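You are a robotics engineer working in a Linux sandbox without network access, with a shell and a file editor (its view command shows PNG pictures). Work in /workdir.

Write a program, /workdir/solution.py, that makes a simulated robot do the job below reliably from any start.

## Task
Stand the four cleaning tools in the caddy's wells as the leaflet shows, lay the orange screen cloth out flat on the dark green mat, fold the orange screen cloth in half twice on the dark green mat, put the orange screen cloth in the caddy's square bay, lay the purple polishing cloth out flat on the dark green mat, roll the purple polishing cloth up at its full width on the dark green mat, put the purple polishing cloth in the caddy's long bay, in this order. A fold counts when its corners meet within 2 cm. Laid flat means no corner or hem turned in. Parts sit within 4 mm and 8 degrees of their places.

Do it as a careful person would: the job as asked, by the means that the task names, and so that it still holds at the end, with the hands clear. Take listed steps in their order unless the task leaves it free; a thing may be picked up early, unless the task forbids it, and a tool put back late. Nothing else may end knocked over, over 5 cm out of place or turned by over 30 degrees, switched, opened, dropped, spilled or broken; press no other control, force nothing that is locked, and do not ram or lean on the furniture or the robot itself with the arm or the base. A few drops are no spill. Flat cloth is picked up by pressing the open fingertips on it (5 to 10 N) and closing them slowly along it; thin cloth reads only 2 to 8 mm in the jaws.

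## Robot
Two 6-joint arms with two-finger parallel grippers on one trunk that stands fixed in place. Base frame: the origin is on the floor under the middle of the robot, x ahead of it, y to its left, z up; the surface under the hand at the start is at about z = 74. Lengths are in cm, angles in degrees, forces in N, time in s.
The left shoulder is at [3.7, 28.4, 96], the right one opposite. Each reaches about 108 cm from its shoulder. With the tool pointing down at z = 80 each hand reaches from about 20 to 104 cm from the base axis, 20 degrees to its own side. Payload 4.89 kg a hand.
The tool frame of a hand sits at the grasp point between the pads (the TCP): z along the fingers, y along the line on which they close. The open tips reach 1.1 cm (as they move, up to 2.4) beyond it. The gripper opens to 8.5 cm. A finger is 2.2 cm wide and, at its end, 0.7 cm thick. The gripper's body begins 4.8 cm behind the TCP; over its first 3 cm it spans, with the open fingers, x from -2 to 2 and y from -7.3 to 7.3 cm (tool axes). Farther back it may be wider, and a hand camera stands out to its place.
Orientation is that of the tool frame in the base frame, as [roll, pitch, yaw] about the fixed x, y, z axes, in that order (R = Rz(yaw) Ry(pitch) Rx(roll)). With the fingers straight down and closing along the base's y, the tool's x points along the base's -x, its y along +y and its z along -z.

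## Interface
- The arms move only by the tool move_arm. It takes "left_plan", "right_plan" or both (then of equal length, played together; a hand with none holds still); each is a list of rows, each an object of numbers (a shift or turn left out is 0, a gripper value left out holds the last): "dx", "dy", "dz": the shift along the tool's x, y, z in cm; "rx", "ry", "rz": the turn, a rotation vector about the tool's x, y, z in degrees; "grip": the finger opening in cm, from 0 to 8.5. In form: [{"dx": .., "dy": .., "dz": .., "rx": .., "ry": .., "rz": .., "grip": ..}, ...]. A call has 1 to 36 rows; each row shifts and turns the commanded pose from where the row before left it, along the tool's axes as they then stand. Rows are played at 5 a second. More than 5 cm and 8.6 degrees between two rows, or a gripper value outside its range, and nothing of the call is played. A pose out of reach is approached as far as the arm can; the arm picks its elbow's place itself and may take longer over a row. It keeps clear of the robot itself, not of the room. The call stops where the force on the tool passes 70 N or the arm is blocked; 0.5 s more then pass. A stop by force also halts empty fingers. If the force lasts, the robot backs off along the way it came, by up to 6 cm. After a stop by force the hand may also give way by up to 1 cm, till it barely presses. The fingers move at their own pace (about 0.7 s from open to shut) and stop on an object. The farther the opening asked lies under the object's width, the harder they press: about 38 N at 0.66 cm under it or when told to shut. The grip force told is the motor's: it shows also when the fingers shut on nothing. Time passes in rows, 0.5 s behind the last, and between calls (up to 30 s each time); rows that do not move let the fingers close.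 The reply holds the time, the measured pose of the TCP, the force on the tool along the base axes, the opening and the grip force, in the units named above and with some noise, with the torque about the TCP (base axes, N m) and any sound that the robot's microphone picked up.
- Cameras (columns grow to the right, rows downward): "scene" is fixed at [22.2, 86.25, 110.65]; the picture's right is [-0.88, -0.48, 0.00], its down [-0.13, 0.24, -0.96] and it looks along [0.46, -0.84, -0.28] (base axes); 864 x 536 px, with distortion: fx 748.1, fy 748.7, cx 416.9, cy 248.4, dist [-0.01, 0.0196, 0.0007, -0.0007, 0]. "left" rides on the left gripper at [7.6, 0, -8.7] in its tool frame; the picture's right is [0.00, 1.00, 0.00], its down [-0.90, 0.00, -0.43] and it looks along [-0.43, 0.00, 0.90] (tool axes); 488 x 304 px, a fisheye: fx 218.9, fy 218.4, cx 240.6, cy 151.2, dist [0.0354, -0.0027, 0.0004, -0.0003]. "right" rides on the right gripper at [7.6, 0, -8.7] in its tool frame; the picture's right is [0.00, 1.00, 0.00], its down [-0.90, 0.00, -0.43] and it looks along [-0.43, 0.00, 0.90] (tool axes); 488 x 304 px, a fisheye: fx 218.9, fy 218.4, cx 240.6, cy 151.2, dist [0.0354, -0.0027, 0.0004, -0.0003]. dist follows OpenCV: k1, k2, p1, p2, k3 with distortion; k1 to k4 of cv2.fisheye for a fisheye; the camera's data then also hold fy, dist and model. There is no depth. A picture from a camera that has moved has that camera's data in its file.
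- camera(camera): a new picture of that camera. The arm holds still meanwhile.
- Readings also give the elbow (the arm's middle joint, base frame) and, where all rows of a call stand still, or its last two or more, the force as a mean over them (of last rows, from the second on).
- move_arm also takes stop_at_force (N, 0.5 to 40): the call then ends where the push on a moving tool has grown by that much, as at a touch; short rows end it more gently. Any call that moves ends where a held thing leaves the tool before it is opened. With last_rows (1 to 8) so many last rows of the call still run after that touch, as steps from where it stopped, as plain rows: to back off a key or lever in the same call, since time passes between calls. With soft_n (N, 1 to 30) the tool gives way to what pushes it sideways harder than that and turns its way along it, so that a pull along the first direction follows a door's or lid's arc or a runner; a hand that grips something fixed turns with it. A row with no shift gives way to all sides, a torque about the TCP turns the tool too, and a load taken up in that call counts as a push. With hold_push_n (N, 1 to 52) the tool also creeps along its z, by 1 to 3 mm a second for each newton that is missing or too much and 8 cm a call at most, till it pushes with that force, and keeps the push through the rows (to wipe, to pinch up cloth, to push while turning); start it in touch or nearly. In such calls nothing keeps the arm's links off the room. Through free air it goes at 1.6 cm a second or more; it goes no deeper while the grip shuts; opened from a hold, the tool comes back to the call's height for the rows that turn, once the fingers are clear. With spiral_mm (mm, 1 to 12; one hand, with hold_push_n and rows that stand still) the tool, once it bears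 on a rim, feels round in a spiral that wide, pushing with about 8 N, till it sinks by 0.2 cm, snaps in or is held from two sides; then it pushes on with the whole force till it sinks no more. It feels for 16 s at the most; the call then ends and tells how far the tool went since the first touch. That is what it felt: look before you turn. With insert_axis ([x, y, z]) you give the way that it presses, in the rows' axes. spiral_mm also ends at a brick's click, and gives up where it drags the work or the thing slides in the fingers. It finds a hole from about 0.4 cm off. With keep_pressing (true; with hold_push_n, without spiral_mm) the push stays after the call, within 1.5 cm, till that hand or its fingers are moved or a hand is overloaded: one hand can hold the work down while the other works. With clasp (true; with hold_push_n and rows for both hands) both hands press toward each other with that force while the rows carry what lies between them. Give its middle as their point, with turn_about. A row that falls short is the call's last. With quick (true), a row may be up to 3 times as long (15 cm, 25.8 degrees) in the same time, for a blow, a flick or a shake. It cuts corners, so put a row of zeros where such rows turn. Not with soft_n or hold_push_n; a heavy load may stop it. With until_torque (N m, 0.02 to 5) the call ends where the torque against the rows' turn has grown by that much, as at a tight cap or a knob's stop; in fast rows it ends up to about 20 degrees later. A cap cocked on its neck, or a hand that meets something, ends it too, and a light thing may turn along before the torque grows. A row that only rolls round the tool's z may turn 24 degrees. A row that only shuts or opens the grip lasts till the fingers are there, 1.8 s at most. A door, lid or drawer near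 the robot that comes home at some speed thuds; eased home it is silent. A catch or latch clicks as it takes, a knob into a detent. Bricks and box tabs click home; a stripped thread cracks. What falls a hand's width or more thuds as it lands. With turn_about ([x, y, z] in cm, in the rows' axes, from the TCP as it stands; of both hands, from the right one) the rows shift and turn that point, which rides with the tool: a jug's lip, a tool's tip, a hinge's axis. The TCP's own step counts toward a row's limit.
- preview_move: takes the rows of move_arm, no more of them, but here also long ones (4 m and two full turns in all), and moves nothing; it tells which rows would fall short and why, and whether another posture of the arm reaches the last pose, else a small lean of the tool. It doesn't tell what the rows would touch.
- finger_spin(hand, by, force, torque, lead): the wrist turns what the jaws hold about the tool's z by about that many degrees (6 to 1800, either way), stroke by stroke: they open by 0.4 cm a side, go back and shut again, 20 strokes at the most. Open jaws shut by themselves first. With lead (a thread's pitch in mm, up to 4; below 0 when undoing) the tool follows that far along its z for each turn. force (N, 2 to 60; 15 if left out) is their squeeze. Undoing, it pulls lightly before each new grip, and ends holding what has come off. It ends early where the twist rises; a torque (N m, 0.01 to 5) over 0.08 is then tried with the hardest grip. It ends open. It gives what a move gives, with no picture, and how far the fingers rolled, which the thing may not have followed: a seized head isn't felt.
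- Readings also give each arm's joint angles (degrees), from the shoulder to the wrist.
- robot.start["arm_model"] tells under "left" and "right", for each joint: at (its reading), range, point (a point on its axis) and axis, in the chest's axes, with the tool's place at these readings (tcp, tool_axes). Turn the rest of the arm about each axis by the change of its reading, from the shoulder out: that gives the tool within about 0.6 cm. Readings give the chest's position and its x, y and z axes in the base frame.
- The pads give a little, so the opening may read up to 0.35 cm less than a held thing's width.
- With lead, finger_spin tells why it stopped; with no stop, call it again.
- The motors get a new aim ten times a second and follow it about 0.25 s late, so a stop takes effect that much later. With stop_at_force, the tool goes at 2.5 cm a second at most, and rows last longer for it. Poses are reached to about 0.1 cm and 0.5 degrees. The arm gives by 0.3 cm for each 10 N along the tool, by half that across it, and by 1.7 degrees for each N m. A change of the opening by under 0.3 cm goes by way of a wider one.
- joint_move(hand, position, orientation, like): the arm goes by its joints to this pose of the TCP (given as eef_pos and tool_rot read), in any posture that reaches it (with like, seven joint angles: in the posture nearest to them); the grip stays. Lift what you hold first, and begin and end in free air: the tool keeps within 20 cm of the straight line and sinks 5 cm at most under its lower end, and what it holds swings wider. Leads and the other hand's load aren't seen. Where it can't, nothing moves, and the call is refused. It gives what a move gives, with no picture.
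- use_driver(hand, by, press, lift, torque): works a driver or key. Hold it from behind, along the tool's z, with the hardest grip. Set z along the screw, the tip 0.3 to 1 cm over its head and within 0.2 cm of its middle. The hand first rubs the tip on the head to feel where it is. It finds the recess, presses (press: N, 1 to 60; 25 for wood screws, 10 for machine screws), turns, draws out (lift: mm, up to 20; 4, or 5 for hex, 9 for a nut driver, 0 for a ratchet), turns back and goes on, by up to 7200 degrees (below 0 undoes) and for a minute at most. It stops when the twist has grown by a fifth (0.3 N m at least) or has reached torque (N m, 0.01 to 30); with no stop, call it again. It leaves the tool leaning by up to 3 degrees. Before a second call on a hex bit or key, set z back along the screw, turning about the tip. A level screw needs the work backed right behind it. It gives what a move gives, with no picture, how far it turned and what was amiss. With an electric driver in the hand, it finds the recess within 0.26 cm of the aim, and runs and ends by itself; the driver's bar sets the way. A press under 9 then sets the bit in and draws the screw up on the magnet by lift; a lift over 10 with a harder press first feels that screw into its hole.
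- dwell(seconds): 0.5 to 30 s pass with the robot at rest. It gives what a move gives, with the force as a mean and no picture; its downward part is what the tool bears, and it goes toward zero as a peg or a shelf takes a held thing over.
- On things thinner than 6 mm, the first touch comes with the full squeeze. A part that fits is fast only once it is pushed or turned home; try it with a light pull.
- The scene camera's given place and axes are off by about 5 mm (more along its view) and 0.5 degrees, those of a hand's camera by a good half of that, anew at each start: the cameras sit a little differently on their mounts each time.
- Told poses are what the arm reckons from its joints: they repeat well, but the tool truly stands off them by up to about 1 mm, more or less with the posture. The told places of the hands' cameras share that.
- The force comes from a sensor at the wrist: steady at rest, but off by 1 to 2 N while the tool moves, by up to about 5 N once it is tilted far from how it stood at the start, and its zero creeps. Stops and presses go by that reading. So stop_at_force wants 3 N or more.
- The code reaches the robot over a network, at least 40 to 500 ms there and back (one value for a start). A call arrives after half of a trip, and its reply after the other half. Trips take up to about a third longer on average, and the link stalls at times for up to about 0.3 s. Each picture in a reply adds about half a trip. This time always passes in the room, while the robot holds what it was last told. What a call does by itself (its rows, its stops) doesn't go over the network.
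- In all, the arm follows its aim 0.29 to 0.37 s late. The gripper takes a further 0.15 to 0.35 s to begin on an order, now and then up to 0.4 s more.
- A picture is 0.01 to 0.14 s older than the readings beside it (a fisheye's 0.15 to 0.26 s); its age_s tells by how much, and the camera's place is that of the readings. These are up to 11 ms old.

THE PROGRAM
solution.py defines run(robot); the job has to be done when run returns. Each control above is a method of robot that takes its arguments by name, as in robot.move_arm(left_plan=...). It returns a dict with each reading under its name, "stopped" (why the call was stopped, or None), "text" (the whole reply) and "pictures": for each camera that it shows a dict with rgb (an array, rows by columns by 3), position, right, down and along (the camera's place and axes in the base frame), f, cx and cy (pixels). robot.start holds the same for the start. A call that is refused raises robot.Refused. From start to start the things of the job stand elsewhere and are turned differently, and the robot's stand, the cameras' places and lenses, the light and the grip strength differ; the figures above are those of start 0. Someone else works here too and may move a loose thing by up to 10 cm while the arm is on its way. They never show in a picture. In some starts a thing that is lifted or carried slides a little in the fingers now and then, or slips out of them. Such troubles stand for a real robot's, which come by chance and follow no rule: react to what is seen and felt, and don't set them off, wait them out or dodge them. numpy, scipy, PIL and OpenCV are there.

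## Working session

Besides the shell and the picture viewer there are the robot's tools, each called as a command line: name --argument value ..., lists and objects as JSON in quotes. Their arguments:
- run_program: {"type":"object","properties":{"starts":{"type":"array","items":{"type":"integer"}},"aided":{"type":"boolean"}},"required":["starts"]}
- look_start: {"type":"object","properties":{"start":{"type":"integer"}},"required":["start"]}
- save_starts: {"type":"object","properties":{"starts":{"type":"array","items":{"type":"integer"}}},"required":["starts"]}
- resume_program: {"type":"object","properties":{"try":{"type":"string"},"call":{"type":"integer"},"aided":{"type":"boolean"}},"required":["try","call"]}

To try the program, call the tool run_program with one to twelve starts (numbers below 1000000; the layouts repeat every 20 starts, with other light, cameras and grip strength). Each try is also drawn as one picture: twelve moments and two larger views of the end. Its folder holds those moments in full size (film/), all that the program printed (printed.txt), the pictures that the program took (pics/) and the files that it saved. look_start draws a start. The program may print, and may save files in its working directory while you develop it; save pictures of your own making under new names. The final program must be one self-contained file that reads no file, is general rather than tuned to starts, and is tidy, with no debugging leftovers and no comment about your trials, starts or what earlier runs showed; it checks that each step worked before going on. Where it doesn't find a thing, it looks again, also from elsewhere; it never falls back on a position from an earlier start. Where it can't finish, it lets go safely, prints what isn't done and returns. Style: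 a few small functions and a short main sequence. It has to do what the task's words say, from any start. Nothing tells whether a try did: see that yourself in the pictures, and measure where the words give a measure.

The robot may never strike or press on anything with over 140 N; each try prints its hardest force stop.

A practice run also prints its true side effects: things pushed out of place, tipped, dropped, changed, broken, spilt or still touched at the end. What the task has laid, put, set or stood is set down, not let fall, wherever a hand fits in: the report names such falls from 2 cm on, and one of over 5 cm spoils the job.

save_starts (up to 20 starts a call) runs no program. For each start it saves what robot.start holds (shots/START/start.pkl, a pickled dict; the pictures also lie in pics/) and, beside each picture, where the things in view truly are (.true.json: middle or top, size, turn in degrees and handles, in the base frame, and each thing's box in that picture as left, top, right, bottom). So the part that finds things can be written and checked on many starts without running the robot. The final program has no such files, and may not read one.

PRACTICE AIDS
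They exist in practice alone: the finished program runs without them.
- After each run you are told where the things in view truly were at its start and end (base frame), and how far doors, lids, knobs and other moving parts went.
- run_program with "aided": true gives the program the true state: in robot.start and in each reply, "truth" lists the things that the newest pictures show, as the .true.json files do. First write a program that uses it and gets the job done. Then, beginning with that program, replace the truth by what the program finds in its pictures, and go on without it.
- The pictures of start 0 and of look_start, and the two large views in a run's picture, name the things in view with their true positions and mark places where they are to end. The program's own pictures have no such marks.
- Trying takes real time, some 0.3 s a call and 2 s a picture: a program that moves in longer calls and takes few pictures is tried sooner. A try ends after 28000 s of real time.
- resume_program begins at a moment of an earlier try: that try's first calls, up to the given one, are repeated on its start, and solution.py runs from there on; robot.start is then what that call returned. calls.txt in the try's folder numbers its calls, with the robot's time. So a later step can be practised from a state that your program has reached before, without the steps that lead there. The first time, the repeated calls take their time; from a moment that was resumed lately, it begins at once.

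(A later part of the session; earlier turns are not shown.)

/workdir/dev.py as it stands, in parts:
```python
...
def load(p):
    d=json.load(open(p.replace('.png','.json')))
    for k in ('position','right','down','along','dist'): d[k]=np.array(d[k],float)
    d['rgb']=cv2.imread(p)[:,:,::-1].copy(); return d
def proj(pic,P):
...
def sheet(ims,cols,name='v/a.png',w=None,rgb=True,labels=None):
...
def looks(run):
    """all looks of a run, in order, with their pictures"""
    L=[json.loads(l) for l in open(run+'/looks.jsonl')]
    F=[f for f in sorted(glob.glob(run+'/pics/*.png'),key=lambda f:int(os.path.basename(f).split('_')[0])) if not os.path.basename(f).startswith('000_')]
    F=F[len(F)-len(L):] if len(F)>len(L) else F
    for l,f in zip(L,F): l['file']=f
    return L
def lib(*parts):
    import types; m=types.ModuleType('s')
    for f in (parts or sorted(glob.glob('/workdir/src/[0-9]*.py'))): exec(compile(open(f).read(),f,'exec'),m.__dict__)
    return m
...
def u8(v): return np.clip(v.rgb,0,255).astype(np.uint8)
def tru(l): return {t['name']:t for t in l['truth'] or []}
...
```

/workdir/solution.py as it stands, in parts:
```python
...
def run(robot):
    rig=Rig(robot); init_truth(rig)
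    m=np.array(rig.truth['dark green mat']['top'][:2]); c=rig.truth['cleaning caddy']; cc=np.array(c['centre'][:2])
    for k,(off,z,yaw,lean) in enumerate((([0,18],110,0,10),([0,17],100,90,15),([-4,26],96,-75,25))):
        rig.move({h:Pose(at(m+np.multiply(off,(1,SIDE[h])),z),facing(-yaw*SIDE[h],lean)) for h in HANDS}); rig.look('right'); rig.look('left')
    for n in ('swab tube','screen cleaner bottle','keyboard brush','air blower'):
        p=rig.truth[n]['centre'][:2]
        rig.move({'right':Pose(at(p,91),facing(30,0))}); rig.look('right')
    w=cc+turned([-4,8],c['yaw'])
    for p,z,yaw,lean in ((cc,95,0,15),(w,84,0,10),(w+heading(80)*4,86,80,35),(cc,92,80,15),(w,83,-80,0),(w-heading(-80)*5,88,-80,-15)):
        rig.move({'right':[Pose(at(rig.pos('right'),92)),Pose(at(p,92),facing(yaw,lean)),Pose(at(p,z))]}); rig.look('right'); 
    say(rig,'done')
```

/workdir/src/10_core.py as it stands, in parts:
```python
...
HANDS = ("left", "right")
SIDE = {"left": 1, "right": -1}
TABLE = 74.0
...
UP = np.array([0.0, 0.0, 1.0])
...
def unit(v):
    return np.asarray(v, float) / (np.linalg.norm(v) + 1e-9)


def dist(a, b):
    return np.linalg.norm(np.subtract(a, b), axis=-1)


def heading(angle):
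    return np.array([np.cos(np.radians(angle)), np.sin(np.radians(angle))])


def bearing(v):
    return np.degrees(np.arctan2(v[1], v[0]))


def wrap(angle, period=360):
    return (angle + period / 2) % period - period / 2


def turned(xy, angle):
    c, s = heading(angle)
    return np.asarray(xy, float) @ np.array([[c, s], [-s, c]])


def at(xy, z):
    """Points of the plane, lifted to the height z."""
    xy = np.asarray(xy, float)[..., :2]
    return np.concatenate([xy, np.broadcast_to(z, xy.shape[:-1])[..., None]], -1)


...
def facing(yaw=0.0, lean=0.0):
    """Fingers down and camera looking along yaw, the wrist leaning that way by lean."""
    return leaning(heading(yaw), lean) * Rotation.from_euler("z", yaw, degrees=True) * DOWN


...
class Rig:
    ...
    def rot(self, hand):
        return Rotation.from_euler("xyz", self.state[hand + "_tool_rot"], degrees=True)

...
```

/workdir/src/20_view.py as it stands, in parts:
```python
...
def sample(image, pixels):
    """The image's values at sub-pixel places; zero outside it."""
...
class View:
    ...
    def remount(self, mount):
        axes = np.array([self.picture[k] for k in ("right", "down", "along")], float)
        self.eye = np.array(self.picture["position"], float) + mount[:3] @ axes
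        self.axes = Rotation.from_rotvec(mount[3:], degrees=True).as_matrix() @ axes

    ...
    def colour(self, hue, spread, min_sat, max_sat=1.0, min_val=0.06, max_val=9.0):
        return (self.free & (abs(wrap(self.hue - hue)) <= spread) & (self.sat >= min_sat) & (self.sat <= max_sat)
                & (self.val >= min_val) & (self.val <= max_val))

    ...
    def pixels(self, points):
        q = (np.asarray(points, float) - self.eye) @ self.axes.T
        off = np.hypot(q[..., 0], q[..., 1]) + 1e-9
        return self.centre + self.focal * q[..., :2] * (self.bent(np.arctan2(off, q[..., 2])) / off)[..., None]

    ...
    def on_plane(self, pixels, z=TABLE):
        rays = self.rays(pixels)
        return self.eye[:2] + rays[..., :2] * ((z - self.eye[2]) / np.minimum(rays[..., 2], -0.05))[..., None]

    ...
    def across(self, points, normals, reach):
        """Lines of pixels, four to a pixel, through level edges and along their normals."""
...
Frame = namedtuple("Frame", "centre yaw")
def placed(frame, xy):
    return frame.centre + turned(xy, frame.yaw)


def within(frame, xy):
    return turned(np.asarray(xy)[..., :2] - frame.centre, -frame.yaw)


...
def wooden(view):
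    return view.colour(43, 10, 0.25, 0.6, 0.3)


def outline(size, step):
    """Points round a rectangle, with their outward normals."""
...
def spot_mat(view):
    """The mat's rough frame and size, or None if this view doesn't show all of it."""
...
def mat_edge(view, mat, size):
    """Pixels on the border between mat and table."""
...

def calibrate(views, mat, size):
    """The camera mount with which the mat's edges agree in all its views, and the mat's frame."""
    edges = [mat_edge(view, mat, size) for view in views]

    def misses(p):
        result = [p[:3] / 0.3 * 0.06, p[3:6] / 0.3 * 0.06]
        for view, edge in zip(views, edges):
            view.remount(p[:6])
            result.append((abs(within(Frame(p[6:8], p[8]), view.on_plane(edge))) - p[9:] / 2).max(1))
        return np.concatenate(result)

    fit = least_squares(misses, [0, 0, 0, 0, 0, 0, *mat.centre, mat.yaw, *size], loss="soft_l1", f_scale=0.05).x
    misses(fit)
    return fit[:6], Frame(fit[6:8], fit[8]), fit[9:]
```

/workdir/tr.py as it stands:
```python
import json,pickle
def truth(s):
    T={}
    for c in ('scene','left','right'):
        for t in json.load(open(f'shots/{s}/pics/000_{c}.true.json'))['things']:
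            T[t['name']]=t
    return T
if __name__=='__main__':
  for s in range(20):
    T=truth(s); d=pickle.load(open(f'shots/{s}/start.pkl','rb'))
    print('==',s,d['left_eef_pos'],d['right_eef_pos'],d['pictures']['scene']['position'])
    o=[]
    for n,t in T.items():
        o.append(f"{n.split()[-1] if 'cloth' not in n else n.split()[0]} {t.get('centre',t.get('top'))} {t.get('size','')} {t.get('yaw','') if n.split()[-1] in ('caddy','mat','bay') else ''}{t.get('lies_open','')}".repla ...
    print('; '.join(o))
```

```bash
cd /workdir; python3 - <<'E'
s=open('src/20_view.py').read()
a=s.index('def calibrate(')
s=s[:a]+'''def calibrate(views, mat, size):
    """The mounts with which the mat's edges agree in the views of both hands, and the mat's frame and size."""
    shots = [(k, view, mat_edge(view, mat, size + 0.8)) for k, hand in enumerate(HANDS) for view in views[hand]]

    def misses(p):
        mounts, glare, frame, extent = p[:12].reshape(2, 6), p[12:14], Frame(p[14:16], p[16]), p[17:]
        result = [0.2 * p[:14]]
        for k, view, edge in shots:
            view.remount(mounts[k])
            points = at(view.on_plane(edge), TABLE)
            pixel = dist(points, view.eye) / view.focal[0]
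            result.append((abs(within(frame, points)) - extent / 2).max(1) + glare[k] * pixel)
        return np.concatenate(result)

    fit = least_squares(misses, [0] * 14 + [*mat.centre, mat.yaw, *size], loss="soft_l1", f_scale=0.05).x
    misses(fit)
    return dict(zip(HANDS, fit[:12].reshape(2, 6))), Frame(fit[14:16], fit[16]), fit[17:]


'''
open('src/20_view.py','w').write(s)
E
cat > t1.py <<'E'
from dev import *
from scipy.optimize import least_squares
from scipy import ndimage
S=lib(); D=[]; M={}
for s in (1,6,9,14,16,17):
    L=looks(f'runs/004_start{s}')
    V={h:[view(S,l) for l in L[:10] if l['hand']==h] for h in S.HANDS}
    m,mat,size=S.calibrate(V,*S.spot_mat(V['right'][0])); M[s]=m
    c=tru(L[10])['cleaning caddy']
    D.append(([view(S,l,m['right']) for l in L[10:]],S.Frame(np.array(c['centre'][:2]),c['yaw'])))
pickle.dump(M,open('v/M.pkl','wb'))
# lines: axis, offset, range
lines=[(0,12.8,-14,14),(0,-12.8,-14,14),(0,4.5,-14,14),(1,15.2,-12,12),(1,-15.2,-12,12),(1,2.5,-12,4)]
z=76.8; F=[d[1] for d in D]; off=np.array([l[1] for l in lines])
for it in range(3):
    obs=[]
    for k,(V,_) in enumerate(D):
        for v in V:
            for j,(ax,_,a,b) in enumerate(lines):
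                t=np.arange(a,b,.7); P=np.zeros((len(t),2)); P[:,ax]=off[j]; P[:,1-ax]=t; N=0*P; N[:,ax]=1
                ln=v.across(S.at(S.placed(F[k],P),z),S.turned(N,F[k].yaw),7)
                g=S.sample(v.rgb[...,2],ln); r=-ndimage.gaussian_filter1d(g,4.5,1,order=2); r[:,:12]=0; r[:,-12:]=0
                ok=(S.sample(v.free,ln).min(1)>.9)&(r.max(1)>.15)
                obs.append((k,v,j,ln[np.arange(len(t)),r.argmax(1)][ok]))
    def f(p):
        o=[p[1],-p[1],p[2],p[3],-p[3],p[4]]
        return np.concatenate([S.within(S.Frame(p[5+3*k:7+3*k],p[7+3*k]),v.on_plane(e,p[0]))[:,lines[j][0]]-o[j] for k,v,j,e in obs])
    R=least_squares(f,[z,off[0],off[2],off[3],off[5]]+[x for fr in F for x in (*fr.centre,fr.yaw)],loss='cauchy',f_scale=.05); p=R.x
    z=p[0]; off=np.array([p[1],-p[1],p[2],p[3],-p[3],p[4]]); F=[S.Frame(p[5+3*k:7+3*k],p[7+3*k]) for k in range(6)]
    print(p[:5],np.median(abs(R.fun)),[np.r_[a.centre-d[1].centre,a.yaw-d[1].yaw] for a,d in zip(F,D)])
ims=[]
for zz in (77.2,77.4):
    X,Y=np.meshgrid(np.arange(6,-14,-.025),np.arange(17,1,-.025),indexing='ij'); A=0;W=0
    for (V,_),fr in zip(D,F):
        for v in V:
            px=v.pixels(S.at(S.placed(fr,np.dstack([X,Y])),zz)); w=S.sample(v.free,px)[...,None]; A=A+S.sample(v.rgb,px)*w; W=W+w
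    im=A/W; ims.append(np.clip(im*2,0,255).astype(np.uint8))
    g=im.mean(2)
    from scipy.optimize import minimize
    for c in ((-10.3,12.5,1.95),(-2.3,11.8,2.4),(-6.6,5.5,1.4),(1.6,5.4,1.0)):
        a=np.linspace(0,360,90); 
        def ring(q,dr): P=q[:2]+S.heading(a).T*(q[2]+dr); return ndimage.map_coordinates(g,[(6-P[:,0])/.025,(17-P[:,1])/.025],order=1).mean()
        r=minimize(lambda q:ring(q,-.07)-ring(q,.07),c,method='Nelder-Mead',options=dict(initial_simplex=np.array(c)+np.vstack([np.zeros(3),np.eye(3)*.1]))); print(zz,r.x,r.fun)
sheet(ims,2,w=500)
E
python3 t1.py
```

```text
[76.69 12.93  4.53 15.32  2.56] 0.02638946589145119 [array([ 0.07, -0.07,  0.34]), array([ 0.04, -0.09,  0.1 ]), array([-0.14,  0.05,  0.19]), array([-0.  ,  0.14,  0.36]), array([ 0.09, -0.11,  0.61]), array([ 0.01,  0.14, -0.25])]
[76.69 12.93  4.53 15.32  2.56] 0.030428286051621622 [array([ 0.07, -0.07,  0.34]), array([ 0.04, -0.09,  0.09]), array([-0.14,  0.05,  0.2 ]), array([-0.  ,  0.14,  0.36]), array([ 0.09, -0.11,  0.6 ]), array([ 0.01,  0.14, -0.26])]
[76.69 12.93  4.53 15.32  2.56] 0.030976530710743022 [array([ 0.07, -0.07,  0.34]), array([ 0.04, -0.09,  0.08]), array([-0.14,  0.05,  0.2 ]), array([-0.  ,  0.14,  0.36]), array([ 0.09, -0.11,  0.6 ]), array([ 0.01,  0.14, -0.26])]
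77.2 [-10.08  12.47   1.86] -25.112747192382812
77.2 [-1.99 11.86  2.36] -21.397239685058594
77.2 [-6.24  5.4   1.36] -27.85614013671875
77.2 [2.05 5.39 0.95] -30.494308471679688
77.4 [-10.02  12.4    1.86] -31.74502944946289
77.4 [-2.   11.8   2.36] -27.80731964111328
77.4 [-6.21  5.39  1.36] -35.64129638671875
77.4 [2.01 5.39 0.96] -38.24215316772461
```

View /workdir/v/a.png

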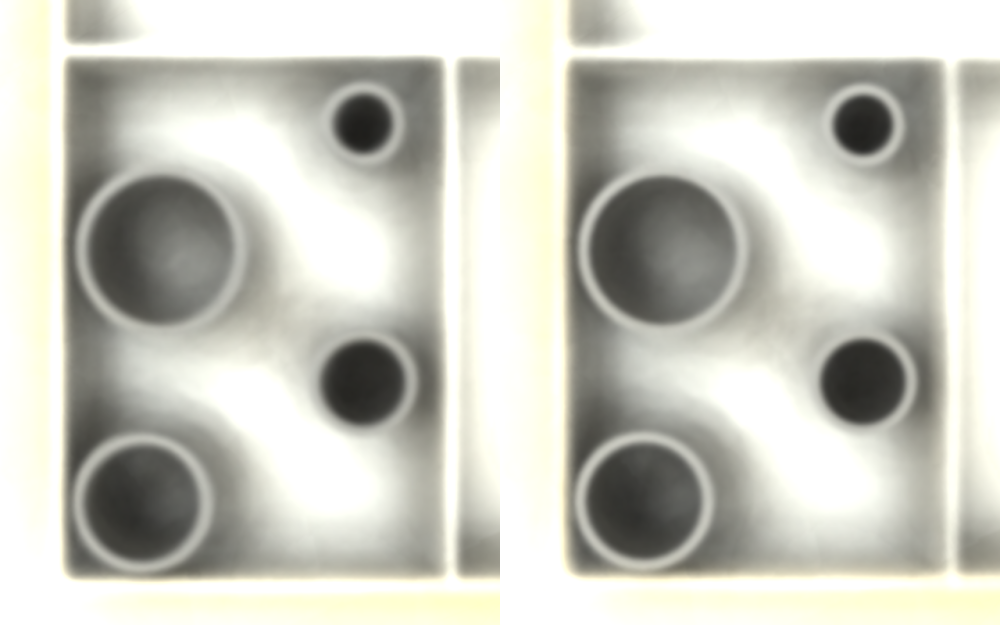

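```bash
cd /workdir; cat > t1.py <<'E'
from dev import *
from tr import truth
S=lib(); N=('swab tube','screen cleaner bottle','keyboard brush','air blower'); ims=[]
p=load('shots/8/pics/000_scene.png'); T=truth(8)
for n in N:
    c=np.array(T[n]['centre']); u=S.turned(S.unit(c[:2]-p['position'][:2]),-90)
    Z,A=np.meshgrid(np.arange(14,-1,-.03),np.arange(-3.5,3.5,.03),indexing='ij')
    im=S.sample(p['rgb'],proj(p,S.at(c[:2]+A[...,None]*u,74+Z))).astype(np.uint8)
    for z in range(14): cv2.putText(im,f'{z}',(0,int((14-z)/.03)+4),0,.4,(255,0,0)); cv2.line(im,(20,int((14-z)/.03)),(35,int((14-z)/.03)),(255,0,0))
    ims.append(im)
M=pickle.load(open('v/M.pkl','rb')); L=looks('runs/004_start14')
o=[u8(view(S,l)) for l in L[6:10]]
a=np.hstack(ims); b=np.vstack([np.hstack(o[:2]),np.hstack(o[2:])])
sheet([a,b],2)
for n,z in zip(N,(8.3,2.5,4,5)):
    R=[]
    for s in M:
        for l in looks(f'runs/004_start{s}')[:10]:
            v=view(S,l,M[s][l['hand']]); c=np.array(truth(s)[n]['centre']); c[2]=74+z
            if S.dist(c[:2],v.eye[:2])<.4*(v.eye[2]-74): continue
            x,y=v.pixels(c).round().astype(int)
            if 0<=x<488 and 0<=y<304 and v.free[y,x]: R.append((v.hue[y,x],v.sat[y,x],v.val[y,x]))
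    print(n,np.percentile(R,[8,50,92],axis=0).T.ravel())
E
python3 t1.py
```

```text
swab tube [215.74 216.64 218.59   0.41   0.61   0.65   0.59   0.67   0.76]
screen cleaner bottle [ 45.23  75.48 135.06   0.1    0.14   0.3    0.45   0.7    0.8 ]
keyboard brush [45.17 46.23 46.76  0.82  0.83  0.85  0.68  0.74  0.92]
air blower [12.66 13.09 13.45  0.73  0.75  0.79  0.49  0.67  0.8 ]
```

View /workdir/v/a.png

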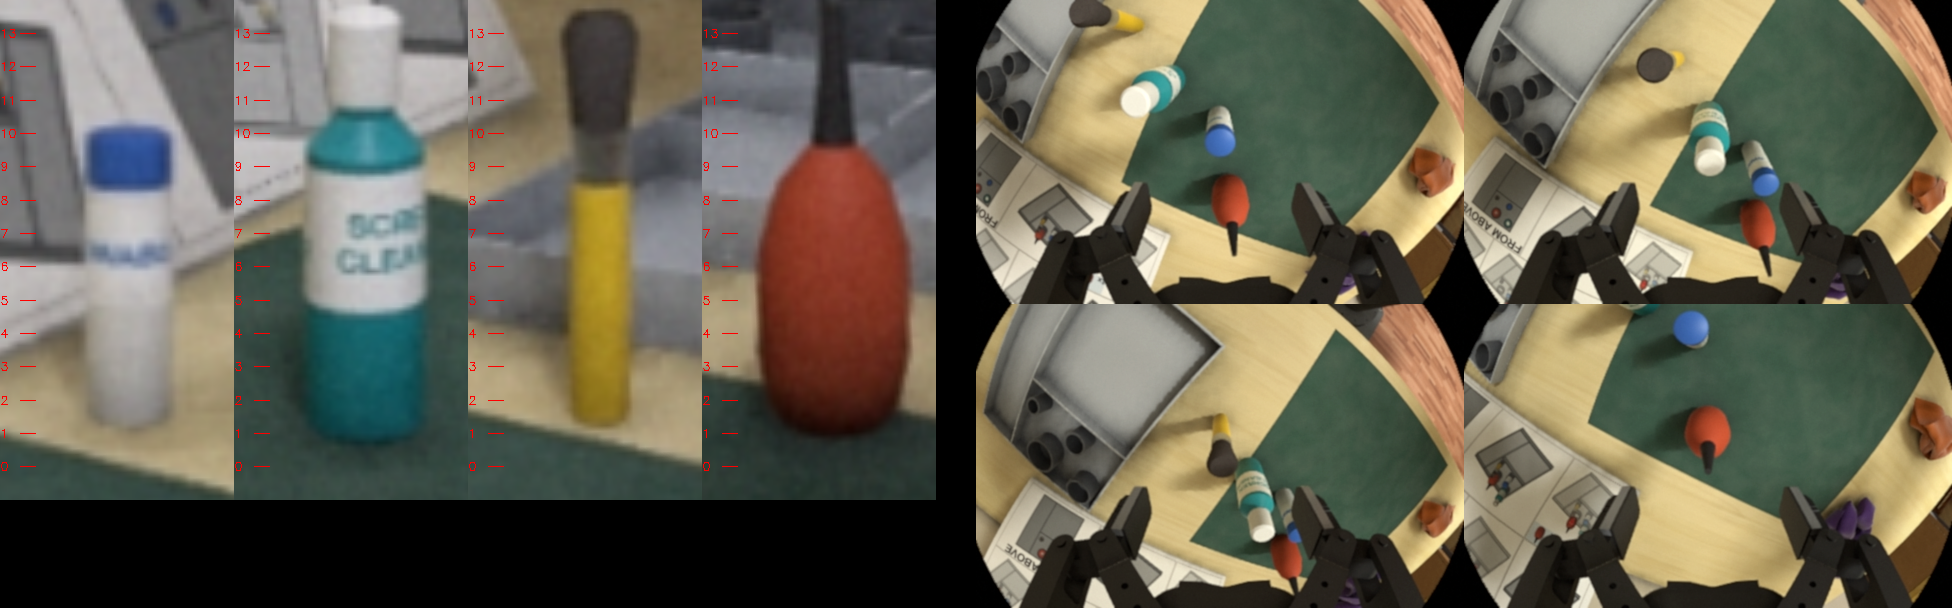

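```bash
cd /workdir; cat > src/30_caddy.py <<'E'
# ---------------------------------------------------------------- finding the caddy and the tools

CADDY_SIZE = np.array([25.9, 30.7])         # over the middles of its rims
RIM, WELL_RIM, FLOOR = TABLE + 2.7, TABLE + 3.4, TABLE + 0.4
DIVIDERS = [((4.55, -14.5), (4.55, 14.5)), ((-12.2, 2.55), (3.8, 2.55))]
SQUARE_BAY, LONG_BAY = (-4.2, -6.4), (8.75, 0.0)

# A tool's parts are turned shapes: a colour and (height, radius) pairs. It is held at the height hold.
Tool = namedtuple("Tool", "name colour parts hold width well well_radius")
TOOLS = [                                   # in the leaflet's order, with the wells that it shows
    Tool("swab tube", (218, 16, 0.38, 1.0, 0.2),
         [("white", [(0, 1.25), (7, 1.25)]), ("own", [(7, 1.32), (8.3, 1.32), (8.5, 1.15)])],
         7.3, 2.65, (-6.2, 5.4), 1.4),
    Tool("screen cleaner bottle", (178, 13, 0.55, 1.0, 0.18),
         [("own", [(0, 1.55), (0.4, 1.75), (3.6, 1.75)]), ("white", [(3.6, 1.77), (7.8, 1.77)]),
          ("own", [(7.8, 1.75), (8.3, 1.7), (9.2, 1.05), (9.5, 1.0)]), ("white", [(9.5, 1.1), (12.4, 1.1)])],
         8.3, 3.5, (-10.0, 12.4), 1.9),
    Tool("keyboard brush", (46, 7, 0.7, 1.0, 0.35),
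         [("own", [(0, 0.8), (0.3, 0.87), (7.2, 0.87)]), ("metal", [(7.2, 0.87), (8.7, 0.87)]),
          ("dark", [(8.7, 0.9), (11.4, 1.18), (12.1, 0.8)])],
         8.0, 1.75, (2.0, 5.4), 1.0),
    Tool("air blower", (10, 7, 0.6, 1.0, 0.15),
         [("own", [(0, 1.5), (0.7, 1.9), (2, 2.2), (3.5, 2.28), (5, 2.15), (6.3, 1.85), (7.4, 1.35), (8, 0.8)]),
          ("dark", [(8, 0.62), (12.6, 0.3)])],
         7.2, 4.3, (-2.0, 11.8), 2.4),
]
Stance = namedtuple("Stance", "foot axis")


def climb(score, start, steps, rounds=6):
    """The arguments near start for which score is highest, and that score."""
    best, steps = np.array(start, float), np.array(steps, float)
    top = score(best)
    for _ in range(rounds):
        for _ in range(8):
            before = top
            for step in np.vstack([np.diag(steps), -np.diag(steps)]):
                value = score(best + step)
                if value > top:
                    best, top = best + step, value
            if top == before:
                break
        steps /= 2
    return best, top


def grid(centre, half, step):
    marks = np.arange(-half, half + step / 2, step)
    return np.asarray(centre)[:2] + np.stack(np.meshgrid(marks, marks, indexing="ij"), -1)


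def rim_marks():
    points, normals = outline(CADDY_SIZE, 0.7)
    inner = [np.linspace(a, b, int(dist(a, b) / 0.4)) for a, b in DIVIDERS]
    across = [np.tile(turned(unit(line[-1] - line[0]), 90), (len(line), 1)) for line in inner]
    return np.vstack([points, *inner]), np.vstack([normals, *across])


def fit_rims(view, caddy):
    """The caddy's frame fitted to the bright lines of its rims, and the share of them that was found."""
    points, normals = rim_marks()
    for reach in (12, 8, 6):
        lines = view.across(at(placed(caddy, points), RIM), turned(normals, caddy.yaw), reach)
        ridge = -ndimage.gaussian_filter1d(sample(view.rgb[..., 2], lines), 4.5, 1, order=2)[:, 12:-12]
        seen = sample(view.free, lines).min(1) > 0.9
        good = seen & (ridge.max(1) > 0.1)
        if good.sum() < 40:
            return caddy, 0.0
        found = view.on_plane(lines[np.arange(len(lines)), ridge.argmax(1) + 12][good], RIM)
        fit = least_squares(lambda p: np.sum((within(Frame(p[:2], p[2]), found) - points[good]) * normals[good], 1),
                            [*caddy.centre, caddy.yaw], loss="cauchy", f_scale=reach ** 2 / 500)
        caddy = Frame(fit.x[:2], wrap(fit.x[2]))
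    return caddy, np.sum(abs(fit.fun) < 0.13) / seen.sum()


def spot_caddy(view, near):
    """The caddy's frame, if the view shows it within some 20 cm of a place."""
    places = grid(near, 45, 0.5)
    greyness = view.colour(0, 180, 0, 0.2, 0.12, 0.8) * 1.0 - wooden(view)
    greyness = sample(greyness, view.pixels(at(places, RIM - 0.5)))
    guesses = []
    for yaw in range(0, 180, 3):
        beyond = (abs(turned(grid((0, 0), 23, 0.5), -yaw)) - CADDY_SIZE / 2).max(-1)
        pattern = np.select([beyond < 0.2, beyond < 2.5], [1.0, -1.5]).astype(np.float32)
        _, score, _, (column, row) = cv2.minMaxLoc(cv2.matchTemplate(greyness, pattern, cv2.TM_CCORR))
        guesses.append((score, Frame(places[row + 46, column + 46], yaw)))
    guess = max(guesses, key=lambda g: g[0])[1]
    caddy, share = max((fit_rims(view, Frame(guess.centre, guess.yaw + turn)) for turn in (0, 180)), key=lambda f: f[1])
    return caddy if share > 0.6 else None


def spot_well(view, caddy, tool):
    """The middle of a tool's well, from the inner edge of its rim."""
    ring, guess = heading(np.arange(0, 360, 6)).T, placed(caddy, tool.well)

    def contrast(middle):
        inner, outer = (sample(view.val, view.pixels(at(middle + ring * (tool.well_radius + d), WELL_RIM)))
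                        for d in (-0.13, 0.07))
        return np.tanh(8 * (outer - inner) / (outer + inner + 0.05)).mean()

    middle, score = climb(contrast, guess, [0.08, 0.08], 4)
    return middle if score > 0.3 and dist(middle, guess) < 0.35 else guess


def rings(profile, stance):
    side = unit(np.cross(stance.axis, [0.36, 0.48, 0.8]))
    ring = heading(np.arange(0, 360, 15)).T @ [side, np.cross(stance.axis, side)]
    return np.vstack([stance.foot + height * stance.axis + radius * ring for height, radius in profile])


def length(tool):
    return tool.parts[-1][1][-1][0]


class Likeness:
    """Tells how well a tool in a given stance explains the colours round one place in some views."""

    def __init__(self, tool, views, place):
        self.tool, self.crops = tool, []
        for view in views:
            middle, half = view.pixels(place), int(11 * view.focal[0] / max(dist(place, view.eye), 16))
            zoom = 70 / half
            pixels = middle + grid((0, 0), 70, 1)[..., ::-1] / zoom
            kinds = {"own": view.colour(*tool.colour), "white": view.colour(0, 180, 0, 0.25, 0.5),
                     "dark": view.colour(0, 180, 0, 0.35, 0, 0.4), "metal": view.free, "free": view.free}
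            self.crops.append((view, middle, zoom, {kind: sample(mask, pixels) for kind, mask in kinds.items()}))

    def __call__(self, stance):
        shared, either, plain, plain_area = 0.0, 1.0, 0.0, 1.0
        for view, middle, zoom, masks in self.crops:
            eye_height = (view.eye - stance.foot) @ stance.axis
            own = np.zeros(masks["own"].shape, np.uint8)
            for kind, profile in sorted(self.tool.parts, key=lambda part: -abs(part[1][0][0] - eye_height)):
                corners = (view.pixels(rings(profile, stance)) - middle) * zoom + 70
                hull = cv2.convexHull((corners * 16).astype(np.int32))
                cv2.fillConvexPoly(own, hull, int(kind == "own"), shift=4)
                if kind != "own":
                    part = cv2.fillConvexPoly(np.zeros_like(own), hull, 1, shift=4) > 0
                    plain, plain_area = plain + masks[kind][part].sum(), plain_area + masks["free"][part].sum()
            both = masks["own"][own > 0].sum()
            shared, either = shared + both, either + masks["free"][own > 0].sum() + masks["own"].sum() - both
        return 0.9 * shared / either + 0.1 * plain / plain_area


def standing(xy, z=TABLE):
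    return Stance(at(xy, z), UP)


def lying(tool, xy, z, direction):
    """The stance of a tool on its side, with the middle of its coloured part over xy."""
    axis = at(heading(direction), 0)
    return Stance(at(xy, z + tool.width / 2) - axis * colour_height(tool), axis)


def colour_height(tool):
    return np.mean([[p[0][0], p[-1][0]] for kind, p in tool.parts if kind == "own"][-1])


def blobs(view, tool):
    """The middles of the largest patches of a tool's colour."""
    _, _, stats, middles = cv2.connectedComponentsWithStats(view.colour(*tool.colour).astype(np.uint8))
    return [middles[k] for k in np.argsort(-stats[:, 4])[1:4] if stats[k, 4] >= 12]


def spot_standing(tool, views):
    """The likeliest stance of a tool upright on the table, and how well it fits."""
    guesses = [view.on_plane(blob, TABLE + colour_height(tool)) for view in views for blob in blobs(view, tool)]
    tests = [(Likeness(tool, views, at(xy, TABLE + 6)), xy) for xy in guesses]
    if not tests:
        return None, 0.0
    likeness, xy = max(tests, key=lambda test: test[0](standing(test[1])))
    xy, score = climb(lambda p: likeness(standing(p)), xy, [0.5, 0.5], 5)
    return standing(xy), score


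E
cat > t1.py <<'E'
from dev import *
from tr import truth
import time
S=lib(); M=pickle.load(open('v/M.pkl','rb'))
for s in M:
    L=looks(f'runs/004_start{s}'); V=[view(S,l,M[s][l['hand']]) for l in L]; T=truth(s); t0=time.time()
    for k,t in enumerate(S.TOOLS):
        for vs in (V[:6],[V[6+k]]):
            st,sc=S.spot_standing(t,vs); print(None if st is None else st.foot[:2]-T[t.name]['centre'][:2],round(float(sc),2),end=' ')
        print('|',end='')
    print(round(time.time()-t0,1))
    c=T['cleaning caddy']
    for i in (0,10,11,13):
        f=S.spot_caddy(V[i],np.array(T['dark green mat']['top'][:2])+[3,-47])
        print('     ',None if f is None else (np.r_[f.centre-c['centre'][:2],f.yaw-c['yaw'],S.fit_rims(V[i],f)[1]],np.ravel([S.spot_well(V[i],f,t)-S.placed(f,t.well) for t in S.TOOLS])))
E
python3 t1.py; python3 -c "
import pickle
for s in range(0,20,4):
    d=pickle.load(open(f'shots/{s}/start.pkl','rb')); print(d['arm_model']['left']['point'][0],d['chest position'],d['pictures']['left']['f'],d['pictures']['left']['position']-d['left_eef_pos'],d['pictures']['left']['along'])"
```

```text
[0.22 0.02] 0.7 [0.25 0.12] 0.81 |[0.01 0.02] 0.32 [0.16 0.06] 0.64 |[ 0.11 -0.51] 0.51 [0.05 0.22] 0.6 |[0.21 0.07] 0.82 [0.24 0.06] 0.93 |1.8
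      (array([ 0.08, -0.  ,  0.18,  0.94]), array([ 0.03, -0.14,  0.1 , -0.12,  0.08, -0.18,  0.06, -0.15]))
      (array([ 0.08, -0.09,  0.36,  1.  ]), array([ 0.01, -0.01,  0.  ,  0.  ,  0.01,  0.01, -0.01,  0.03]))
      (array([ 0.1 , -0.06,  0.33,  0.98]), array([ 0.02, -0.04, -0.02, -0.02,  0.05, -0.01,  0.02,  0.  ]))
      (array([ 0.04, -0.07,  0.41,  0.98]), array([-0.02,  0.  , -0.01,  0.01,  0.01,  0.01, -0.03,  0.05]))
[-0.09  0.05] 0.77 [0.04 0.04] 0.87 |[ 0.08 -0.07] 0.48 [ 0.1  -0.01] 0.6 |[0.03 0.13] 0.55 [0.03 0.04] 0.6 |[-0.   -0.08] 0.85 [0.1  0.03] 0.93 |2.0
      (array([-0.07, -0.09, -0.09,  0.84]), array([ 0.17, -0.16,  0.24, -0.14,  0.16, -0.13,  0.18, -0.25]))
      (array([ 0.04, -0.08,  0.12,  1.  ]), array([ 0.04,  0.  ,  0.06, -0.02,  0.01, -0.02,  0.05, -0.02]))
      (array([ 0.05, -0.08,  0.26,  0.96]), array([-0.01,  0.  ,  0.03, -0.04, -0.03, -0.02, -0.02,  0.02]))
      (array([ 0.04, -0.11,  0.14,  1.  ]), array([-0.03, -0.04,  0.02, -0.01, -0.02, -0.02,  0.01, -0.01]))
[-0.05  0.19] 0.79 [0.01 0.17] 0.87 |[-0.02  0.02] 0.4 [0.02 0.19] 0.5 |[-0.11 -0.07] 0.57 [-0.14  0.08] 0.57 |[ 0.43 -0.09] 0.68 [0.09 0.07] 0.86 |2.0
      (array([-0.26,  0.03,  0.08,  0.86]), array([ 0.1 , -0.11,  0.12, -0.14,  0.07, -0.13,  0.1 , -0.16]))
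      (array([-0.14,  0.07,  0.21,  1.  ]), array([ 0.01,  0.  ,  0.01,  0.01,  0.02, -0.02, -0.01,  0.02]))
      (array([-0.11,  0.09,  0.12,  1.  ]), array([ 0.02, -0.04,  0.01, -0.07,  0.01, -0.02,  0.03,  0.  ]))
      (array([-0.19,  0.01,  0.19,  1.  ]), array([ 0.01, -0.02,  0.  , -0.02,  0.  ,  0.  , -0.06,  0.04]))
[0.14 0.16] 0.8 [0.17 0.15] 0.87 |[-0.01  0.16] 0.38 [0.15 0.3 ] 0.48 |[0.07 0.03] 0.53 [-0.04  0.28] 0.57 |[0.09 0.01] 0.85 [0.19 0.2 ] 0.91 |1.9
      (array([-0.04,  0.07,  0.3 ,  0.9 ]), array([ 0.14, -0.13,  0.  ,  0.  ,  0.14, -0.2 ,  0.16, -0.14]))
      (array([0.01, 0.14, 0.41, 1.  ]), array([0.08, 0.04, 0.07, 0.  , 0.06, 0.01, 0.08, 0.  ]))
      (array([0.01, 0.15, 0.56, 0.97]), array([ 0.  , -0.03,  0.09, -0.08, -0.02, -0.04,  0.  , -0.07]))
      (array([0.  , 0.11, 0.38, 1.  ]), array([0.07, 0.04, 0.  , 0.  , 0.04, 0.02, 0.04, 0.03]))
[0.03 0.  ] 0.66 [0.23 0.2 ] 0.82 |[0.11 0.02] 0.42 [0.25 0.17] 0.52 |[ 0.25 -0.31] 0.59 [0.17 0.09] 0.63 |[0.41 0.02] 0.72 [0.25 0.06] 0.83 |1.8
      (array([ 0.07, -0.02,  0.48,  0.9 ]), array([ 0.06, -0.2 ,  0.12, -0.28,  0.02, -0.19,  0.14, -0.16]))
      (array([ 0.09, -0.12,  0.62,  1.  ]), array([-0.01,  0.01, -0.01,  0.03,  0.  , -0.01,  0.01,  0.02]))
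      (array([ 0.1 , -0.16,  0.48,  1.  ]), array([ 0.01,  0.05,  0.03,  0.03, -0.05,  0.03,  0.01,  0.02]))
      (array([ 0.1 , -0.11,  0.6 ,  1.  ]), array([ 0.  ,  0.03, -0.04,  0.02, -0.01,  0.  , -0.04,  0.01]))
[-0.12  0.22] 0.75 [0.02 0.19] 0.86 |[ 0.04 -0.05] 0.31 [-0.07  0.17] 0.5 |[ 0.1  -0.17] 0.51 [-0.01  0.19] 0.55 |[-0.07  0.02] 0.84 [0.04 0.14] 0.92 |1.8
      (array([-0.04,  0.1 , -0.51,  0.93]), array([-0.02, -0.15,  0.1 , -0.1 , -0.03, -0.14,  0.05, -0.13]))
      (array([ 0.02,  0.17, -0.26,  1.  ]), array([-0.03,  0.  , -0.01,  0.  ,  0.01, -0.02, -0.04,  0.02]))
      (array([ 0.  ,  0.16, -0.31,  1.  ]), array([ 0.05,  0.  ,  0.02, -0.04,  0.03,  0.03,  0.02, -0.03]))
      (array([-0.01,  0.11, -0.22,  1.  ]), array([ 0.01, -0.02, -0.01, -0.01, -0.01, -0.01, -0.04,  0.02]))
[6.0, 42.0, 0.0] [0.01, 0.0, 96.02] 218.9 [-7.65 -0.07  8.63] [ 0.4314 -0.0015 -0.9022]
[6.0, 42.0, 0.0] [-0.01, -0.01, 96.02] 218.9 [-7.92  0.04  8.58] [ 0.4311 -0.0015 -0.9023]
[6.0, 42.0, 0.0] [0.03, 0.01, 95.98] 218.9 [-7.6  -0.08  8.65] [ 0.4295  0.0013 -0.903 ]
[6.0, 42.0, 0.0] [0.0, 0.0, 96.0] 218.9 [-7.58 -0.06  8.65] [ 4.305e-01  1.000e-04 -9.026e-01]
[6.0, 42.0, 0.0] [0.01, -0.01, 95.99] 218.9 [-7.71 -0.02  8.68] [ 4.311e-01 -2.000e-04 -9.023e-01]
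```

```bash
cd /workdir; python3 - <<'E'
s=open('src/30_caddy.py').read()
a=s.index('def spot_well');b=s.index('def rings(')
s=s[:a]+s[b:]
s=s.replace("(178, 13, 0.55, 1.0, 0.18)","(180, 15, 0.35, 1.0, 0.18)").replace("(46, 7, 0.7, 1.0, 0.35)","(47, 6, 0.6, 1.0, 0.4)").replace("(218, 16, 0.38, 1.0, 0.2)","(218, 18, 0.3, 1.0, 0.2)")
open('src/30_caddy.py','w').write(s)
t=open('t1.py').read(); t=t[:t.index("    c=T['cleaning caddy']")]
t+='''
ims=[]
for s in (6,14,17):
    L=looks(f'runs/004_start{s}'); T=truth(s)
    for k,t in enumerate(S.TOOLS):
        v=view(S,L[6+k],M[s]['right']); st=S.standing(T[t.name]['centre'][:2]); m=v.pixels(st.foot+[0,0,7]); px=m+S.grid((0,0),120,1)[...,::-1]/2.2
        im=np.clip(S.sample(v.rgb,px),0,255).astype(np.uint8); 
        cs,_=cv2.findContours((S.sample(v.colour(*t.colour),px)>.5).astype(np.uint8),1,1); cv2.drawContours(im,cs,-1,(255,0,255))
        for kind,pr in t.parts: cv2.polylines(im,[cv2.convexHull(((v.pixels(S.rings(pr,st))-m)*2.2+120).round().astype(np.int32))],1,(0,0,0))
        ims.append(im[:,50:190])
sheet(ims,12)
'''
open('t1.py','w').write(t)
E
python3 t1.py
```

```text
[0.2  0.02] 0.75 [0.19 0.13] 0.85 |[ 0.03 -0.02] 0.41 [0.21 0.09] 0.75 |[ 0.04 -0.27] 0.62 [0.22 0.03] 0.75 |[0.21 0.07] 0.82 [0.24 0.06] 0.93 |1.3
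[-0.09 -0.04] 0.8 [ 0.02 -0.  ] 0.88 |[ 0.11 -0.06] 0.62 [0.08 0.06] 0.67 |[ 0.01 -0.19] 0.76 [0.11 0.09] 0.75 |[-0.   -0.08] 0.85 [0.1  0.03] 0.93 |1.5
[-0.05  0.18] 0.81 [0.04 0.14] 0.88 |[0.16 0.13] 0.58 [-0.03  0.11] 0.58 |[-0.1  -0.16] 0.75 [-0.05  0.03] 0.81 |[ 0.43 -0.09] 0.68 [0.09 0.07] 0.86 |1.5
[0.12 0.15] 0.82 [0.09 0.17] 0.88 |[0.03 0.12] 0.55 [0.03 0.26] 0.57 |[0.09 0.09] 0.73 [0.06 0.33] 0.65 |[0.09 0.01] 0.85 [0.19 0.2 ] 0.91 |1.3
[0.13 0.07] 0.72 [0.21 0.18] 0.84 |[0.2  0.07] 0.59 [0.19 0.15] 0.6 |[ 0.15 -0.26] 0.71 [0.32 0.25] 0.53 |[0.41 0.02] 0.72 [0.25 0.06] 0.83 |1.3
[-0.14  0.12] 0.79 [0.01 0.17] 0.87 |[ 0.03 -0.08] 0.53 [0.02 0.21] 0.58 |[ 0.04 -0.02] 0.68 [0.12 0.01] 0.57 |[-0.07  0.02] 0.84 [0.04 0.14] 0.92 |1.8
```

View /workdir/v/a.png

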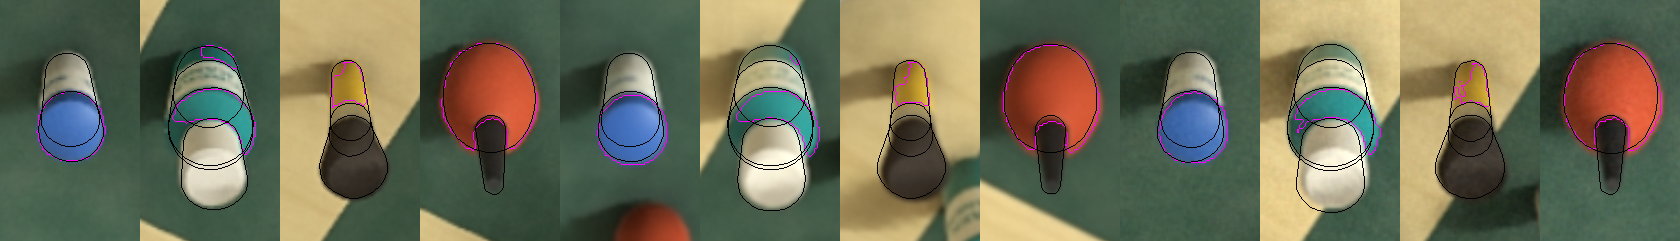

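```bash
cd /workdir; python3 - <<'E'
s=open('src/30_caddy.py').read()
s=s.replace("(180, 15, 0.35, 1.0, 0.18)","(179, 17, 0.35, 1.0, 0.18)").replace("(47, 6, 0.6, 1.0, 0.4)","(47, 6, 0.6, 1.0, 0.25)")
s+='''def crispness(tool, views, stance):
    """How sharply the colours change across the outline of the tool's two upper parts."""
    total = 0.0
    for view in views:
        for _, profile in tool.parts[-2:]:
            hull = cv2.convexHull(view.pixels(rings(profile, stance)).astype(np.float32))[:, 0]
            sides = np.roll(hull, -1, 0) - hull
            lengths = np.linalg.norm(sides, axis=1) + 1e-6
            points = hull + np.linspace(0.1, 0.9, 5)[:, None, None] * sides
            out = turned(sides, 90) / lengths[:, None]
            change = dist(sample(view.rgb, points + out), sample(view.rgb, points - out))
            total += np.sum(np.sqrt(change + 10) * sample(view.free, points) * lengths) / lengths.sum()
    return total


def sharpened(tool, views, stance):
    xy, _ = climb(lambda p: crispness(tool, views, standing(p, stance.foot[2])), stance.foot[:2], [0.06, 0.06], 3)
    return standing(xy, stance.foot[2])


'''
open('src/30_caddy.py','w').write(s)
E
cat > t1.py <<'E'
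from dev import *
from tr import truth
import time
S=lib(); M=pickle.load(open('v/M.pkl','rb'))
for s in M:
    L=looks(f'runs/004_start{s}'); V=[view(S,l,M[s][l['hand']]) for l in L]; T=truth(s); t0=time.time()
    for k,t in enumerate(S.TOOLS):
        vs=[V[6+k]]
        st,sc=S.spot_standing(t,vs); print(st.foot[:2]-T[t.name]['centre'][:2],S.sharpened(t,vs,st).foot[:2]-T[t.name]['centre'][:2],round(float(sc),2),end=' | ')
    print(round(time.time()-t0,1))
E
python3 t1.py; cat > t2.py <<'E'
from dev import *
S=lib()
def arm_reach(hand,pos,rot):
    axes=rot.as_matrix(); w=pos-24.2*axes[:,2]-[6,42*S.SIDE[hand],96]
    a=S.bearing(w)+S.SIDE[hand]*np.degrees(np.arcsin(12.7/np.hypot(*w[:2])))
    n=S.at(S.heading(a+90),0); u=S.unit(np.cross(axes[:,2],n))
    return a,np.linalg.norm(w-n*(w@n)-10*u), np.degrees(np.arctan2(u@axes[:,1],-u@axes[:,0]))
for s in (0,5):
    d=pickle.load(open(f'shots/{s}/start.pkl','rb'))
    for h in S.HANDS:
        P=np.array(d['arm_model'][h]['point']); n=np.array(d['arm_model'][h]['axis'][1]); f=lambda v:np.linalg.norm(v-n*(v@n))
        print(arm_reach(h,np.array(d[h+'_eef_pos']),S.Rotation.from_euler('xyz',d[h+'_tool_rot'],degrees=True)),d[h+'_joint angles'],f(P[4]-P[1]),f(P[3]-P[1]),f(P[4]-P[3]))
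print(arm_reach('right',np.array([92.3,-12.8,91]),S.facing(30)))
E
python3 t2.py
```

```text
[0.19 0.13] [ 0.09 -0.02] 0.85 | [0.14 0.04] [ 0.08 -0.02] 0.76 | [0.22 0.03] [0.16 0.03] 0.75 | [0.24 0.06] [0.09 0.02] 0.93 | 0.3
[ 0.02 -0.  ] [-0.08 -0.02] 0.88 | [0.07 0.06] [-0.05 -0.09] 0.73 | [0.11 0.09] [0.05 0.03] 0.75 | [0.1  0.03] [-0.03 -0.01] 0.93 | 0.3
[0.04 0.14] [-0.06  0.11] 0.88 | [0.02 0.08] [-0.05  0.  ] 0.62 | [-0.05  0.03] [-0.08  0.06] 0.81 | [0.09 0.07] [-0.13 -0.  ] 0.86 | 0.4
[0.09 0.17] [-0.01  0.11] 0.88 | [-0.01  0.26] [-0.09  0.03] 0.6 | [0.06 0.33] [0.04 0.15] 0.65 | [0.19 0.2 ] [0.01 0.08] 0.91 | 0.3
[0.21 0.18] [0.12 0.02] 0.84 | [0.17 0.15] [ 0.05 -0.04] 0.65 | [0.32 0.25] [0.2  0.03] 0.53 | [0.25 0.06] [ 0.1  -0.04] 0.83 | 0.4
[0.01 0.17] [-0.09  0.1 ] 0.87 | [0.01 0.23] [-0.11  0.05] 0.61 | [0.12 0.01] [0.03 0.09] 0.57 | [0.04 0.14] [-0.05  0.08] 0.92 | 0.3
(np.float64(-10.38541168643947), np.float64(56.843368117878576), np.float64(-10.38541168643947)) [9.7, 12.4, 0.0, 92.2, 104.7, 90.0, 9.7] 56.700690806846566 42.497098941962136 39.19785242207576
(np.float64(13.307694247213428), np.float64(52.338502221590325), np.float64(13.307694247213439)) [12.5, 4.7, 0.0, 100.7, 105.5, 90.0, 12.5] 52.19279756745109 42.495505517669116 39.20384878443338
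(np.float64(-2.846178882883164), np.float64(55.77159557157398), np.float64(-2.846178882883163)) [2.1, 14.1, 0.0, 94.3, 108.3, 90.0, 2.1] 55.63584400517385 42.49735018686515 39.19583277460308
(np.float64(-3.4727517675052795), np.float64(59.37327183707242), np.float64(-3.4727464911478427)) [-4.1, 14.6, 0.0, 87.1, 101.6, 90.0, -4.2] 59.24508366180183 42.50163469461574 39.20053437947118
(np.float64(10.68048078412038), np.float64(82.48240683941634), np.float64(-19.319519215879623))
```

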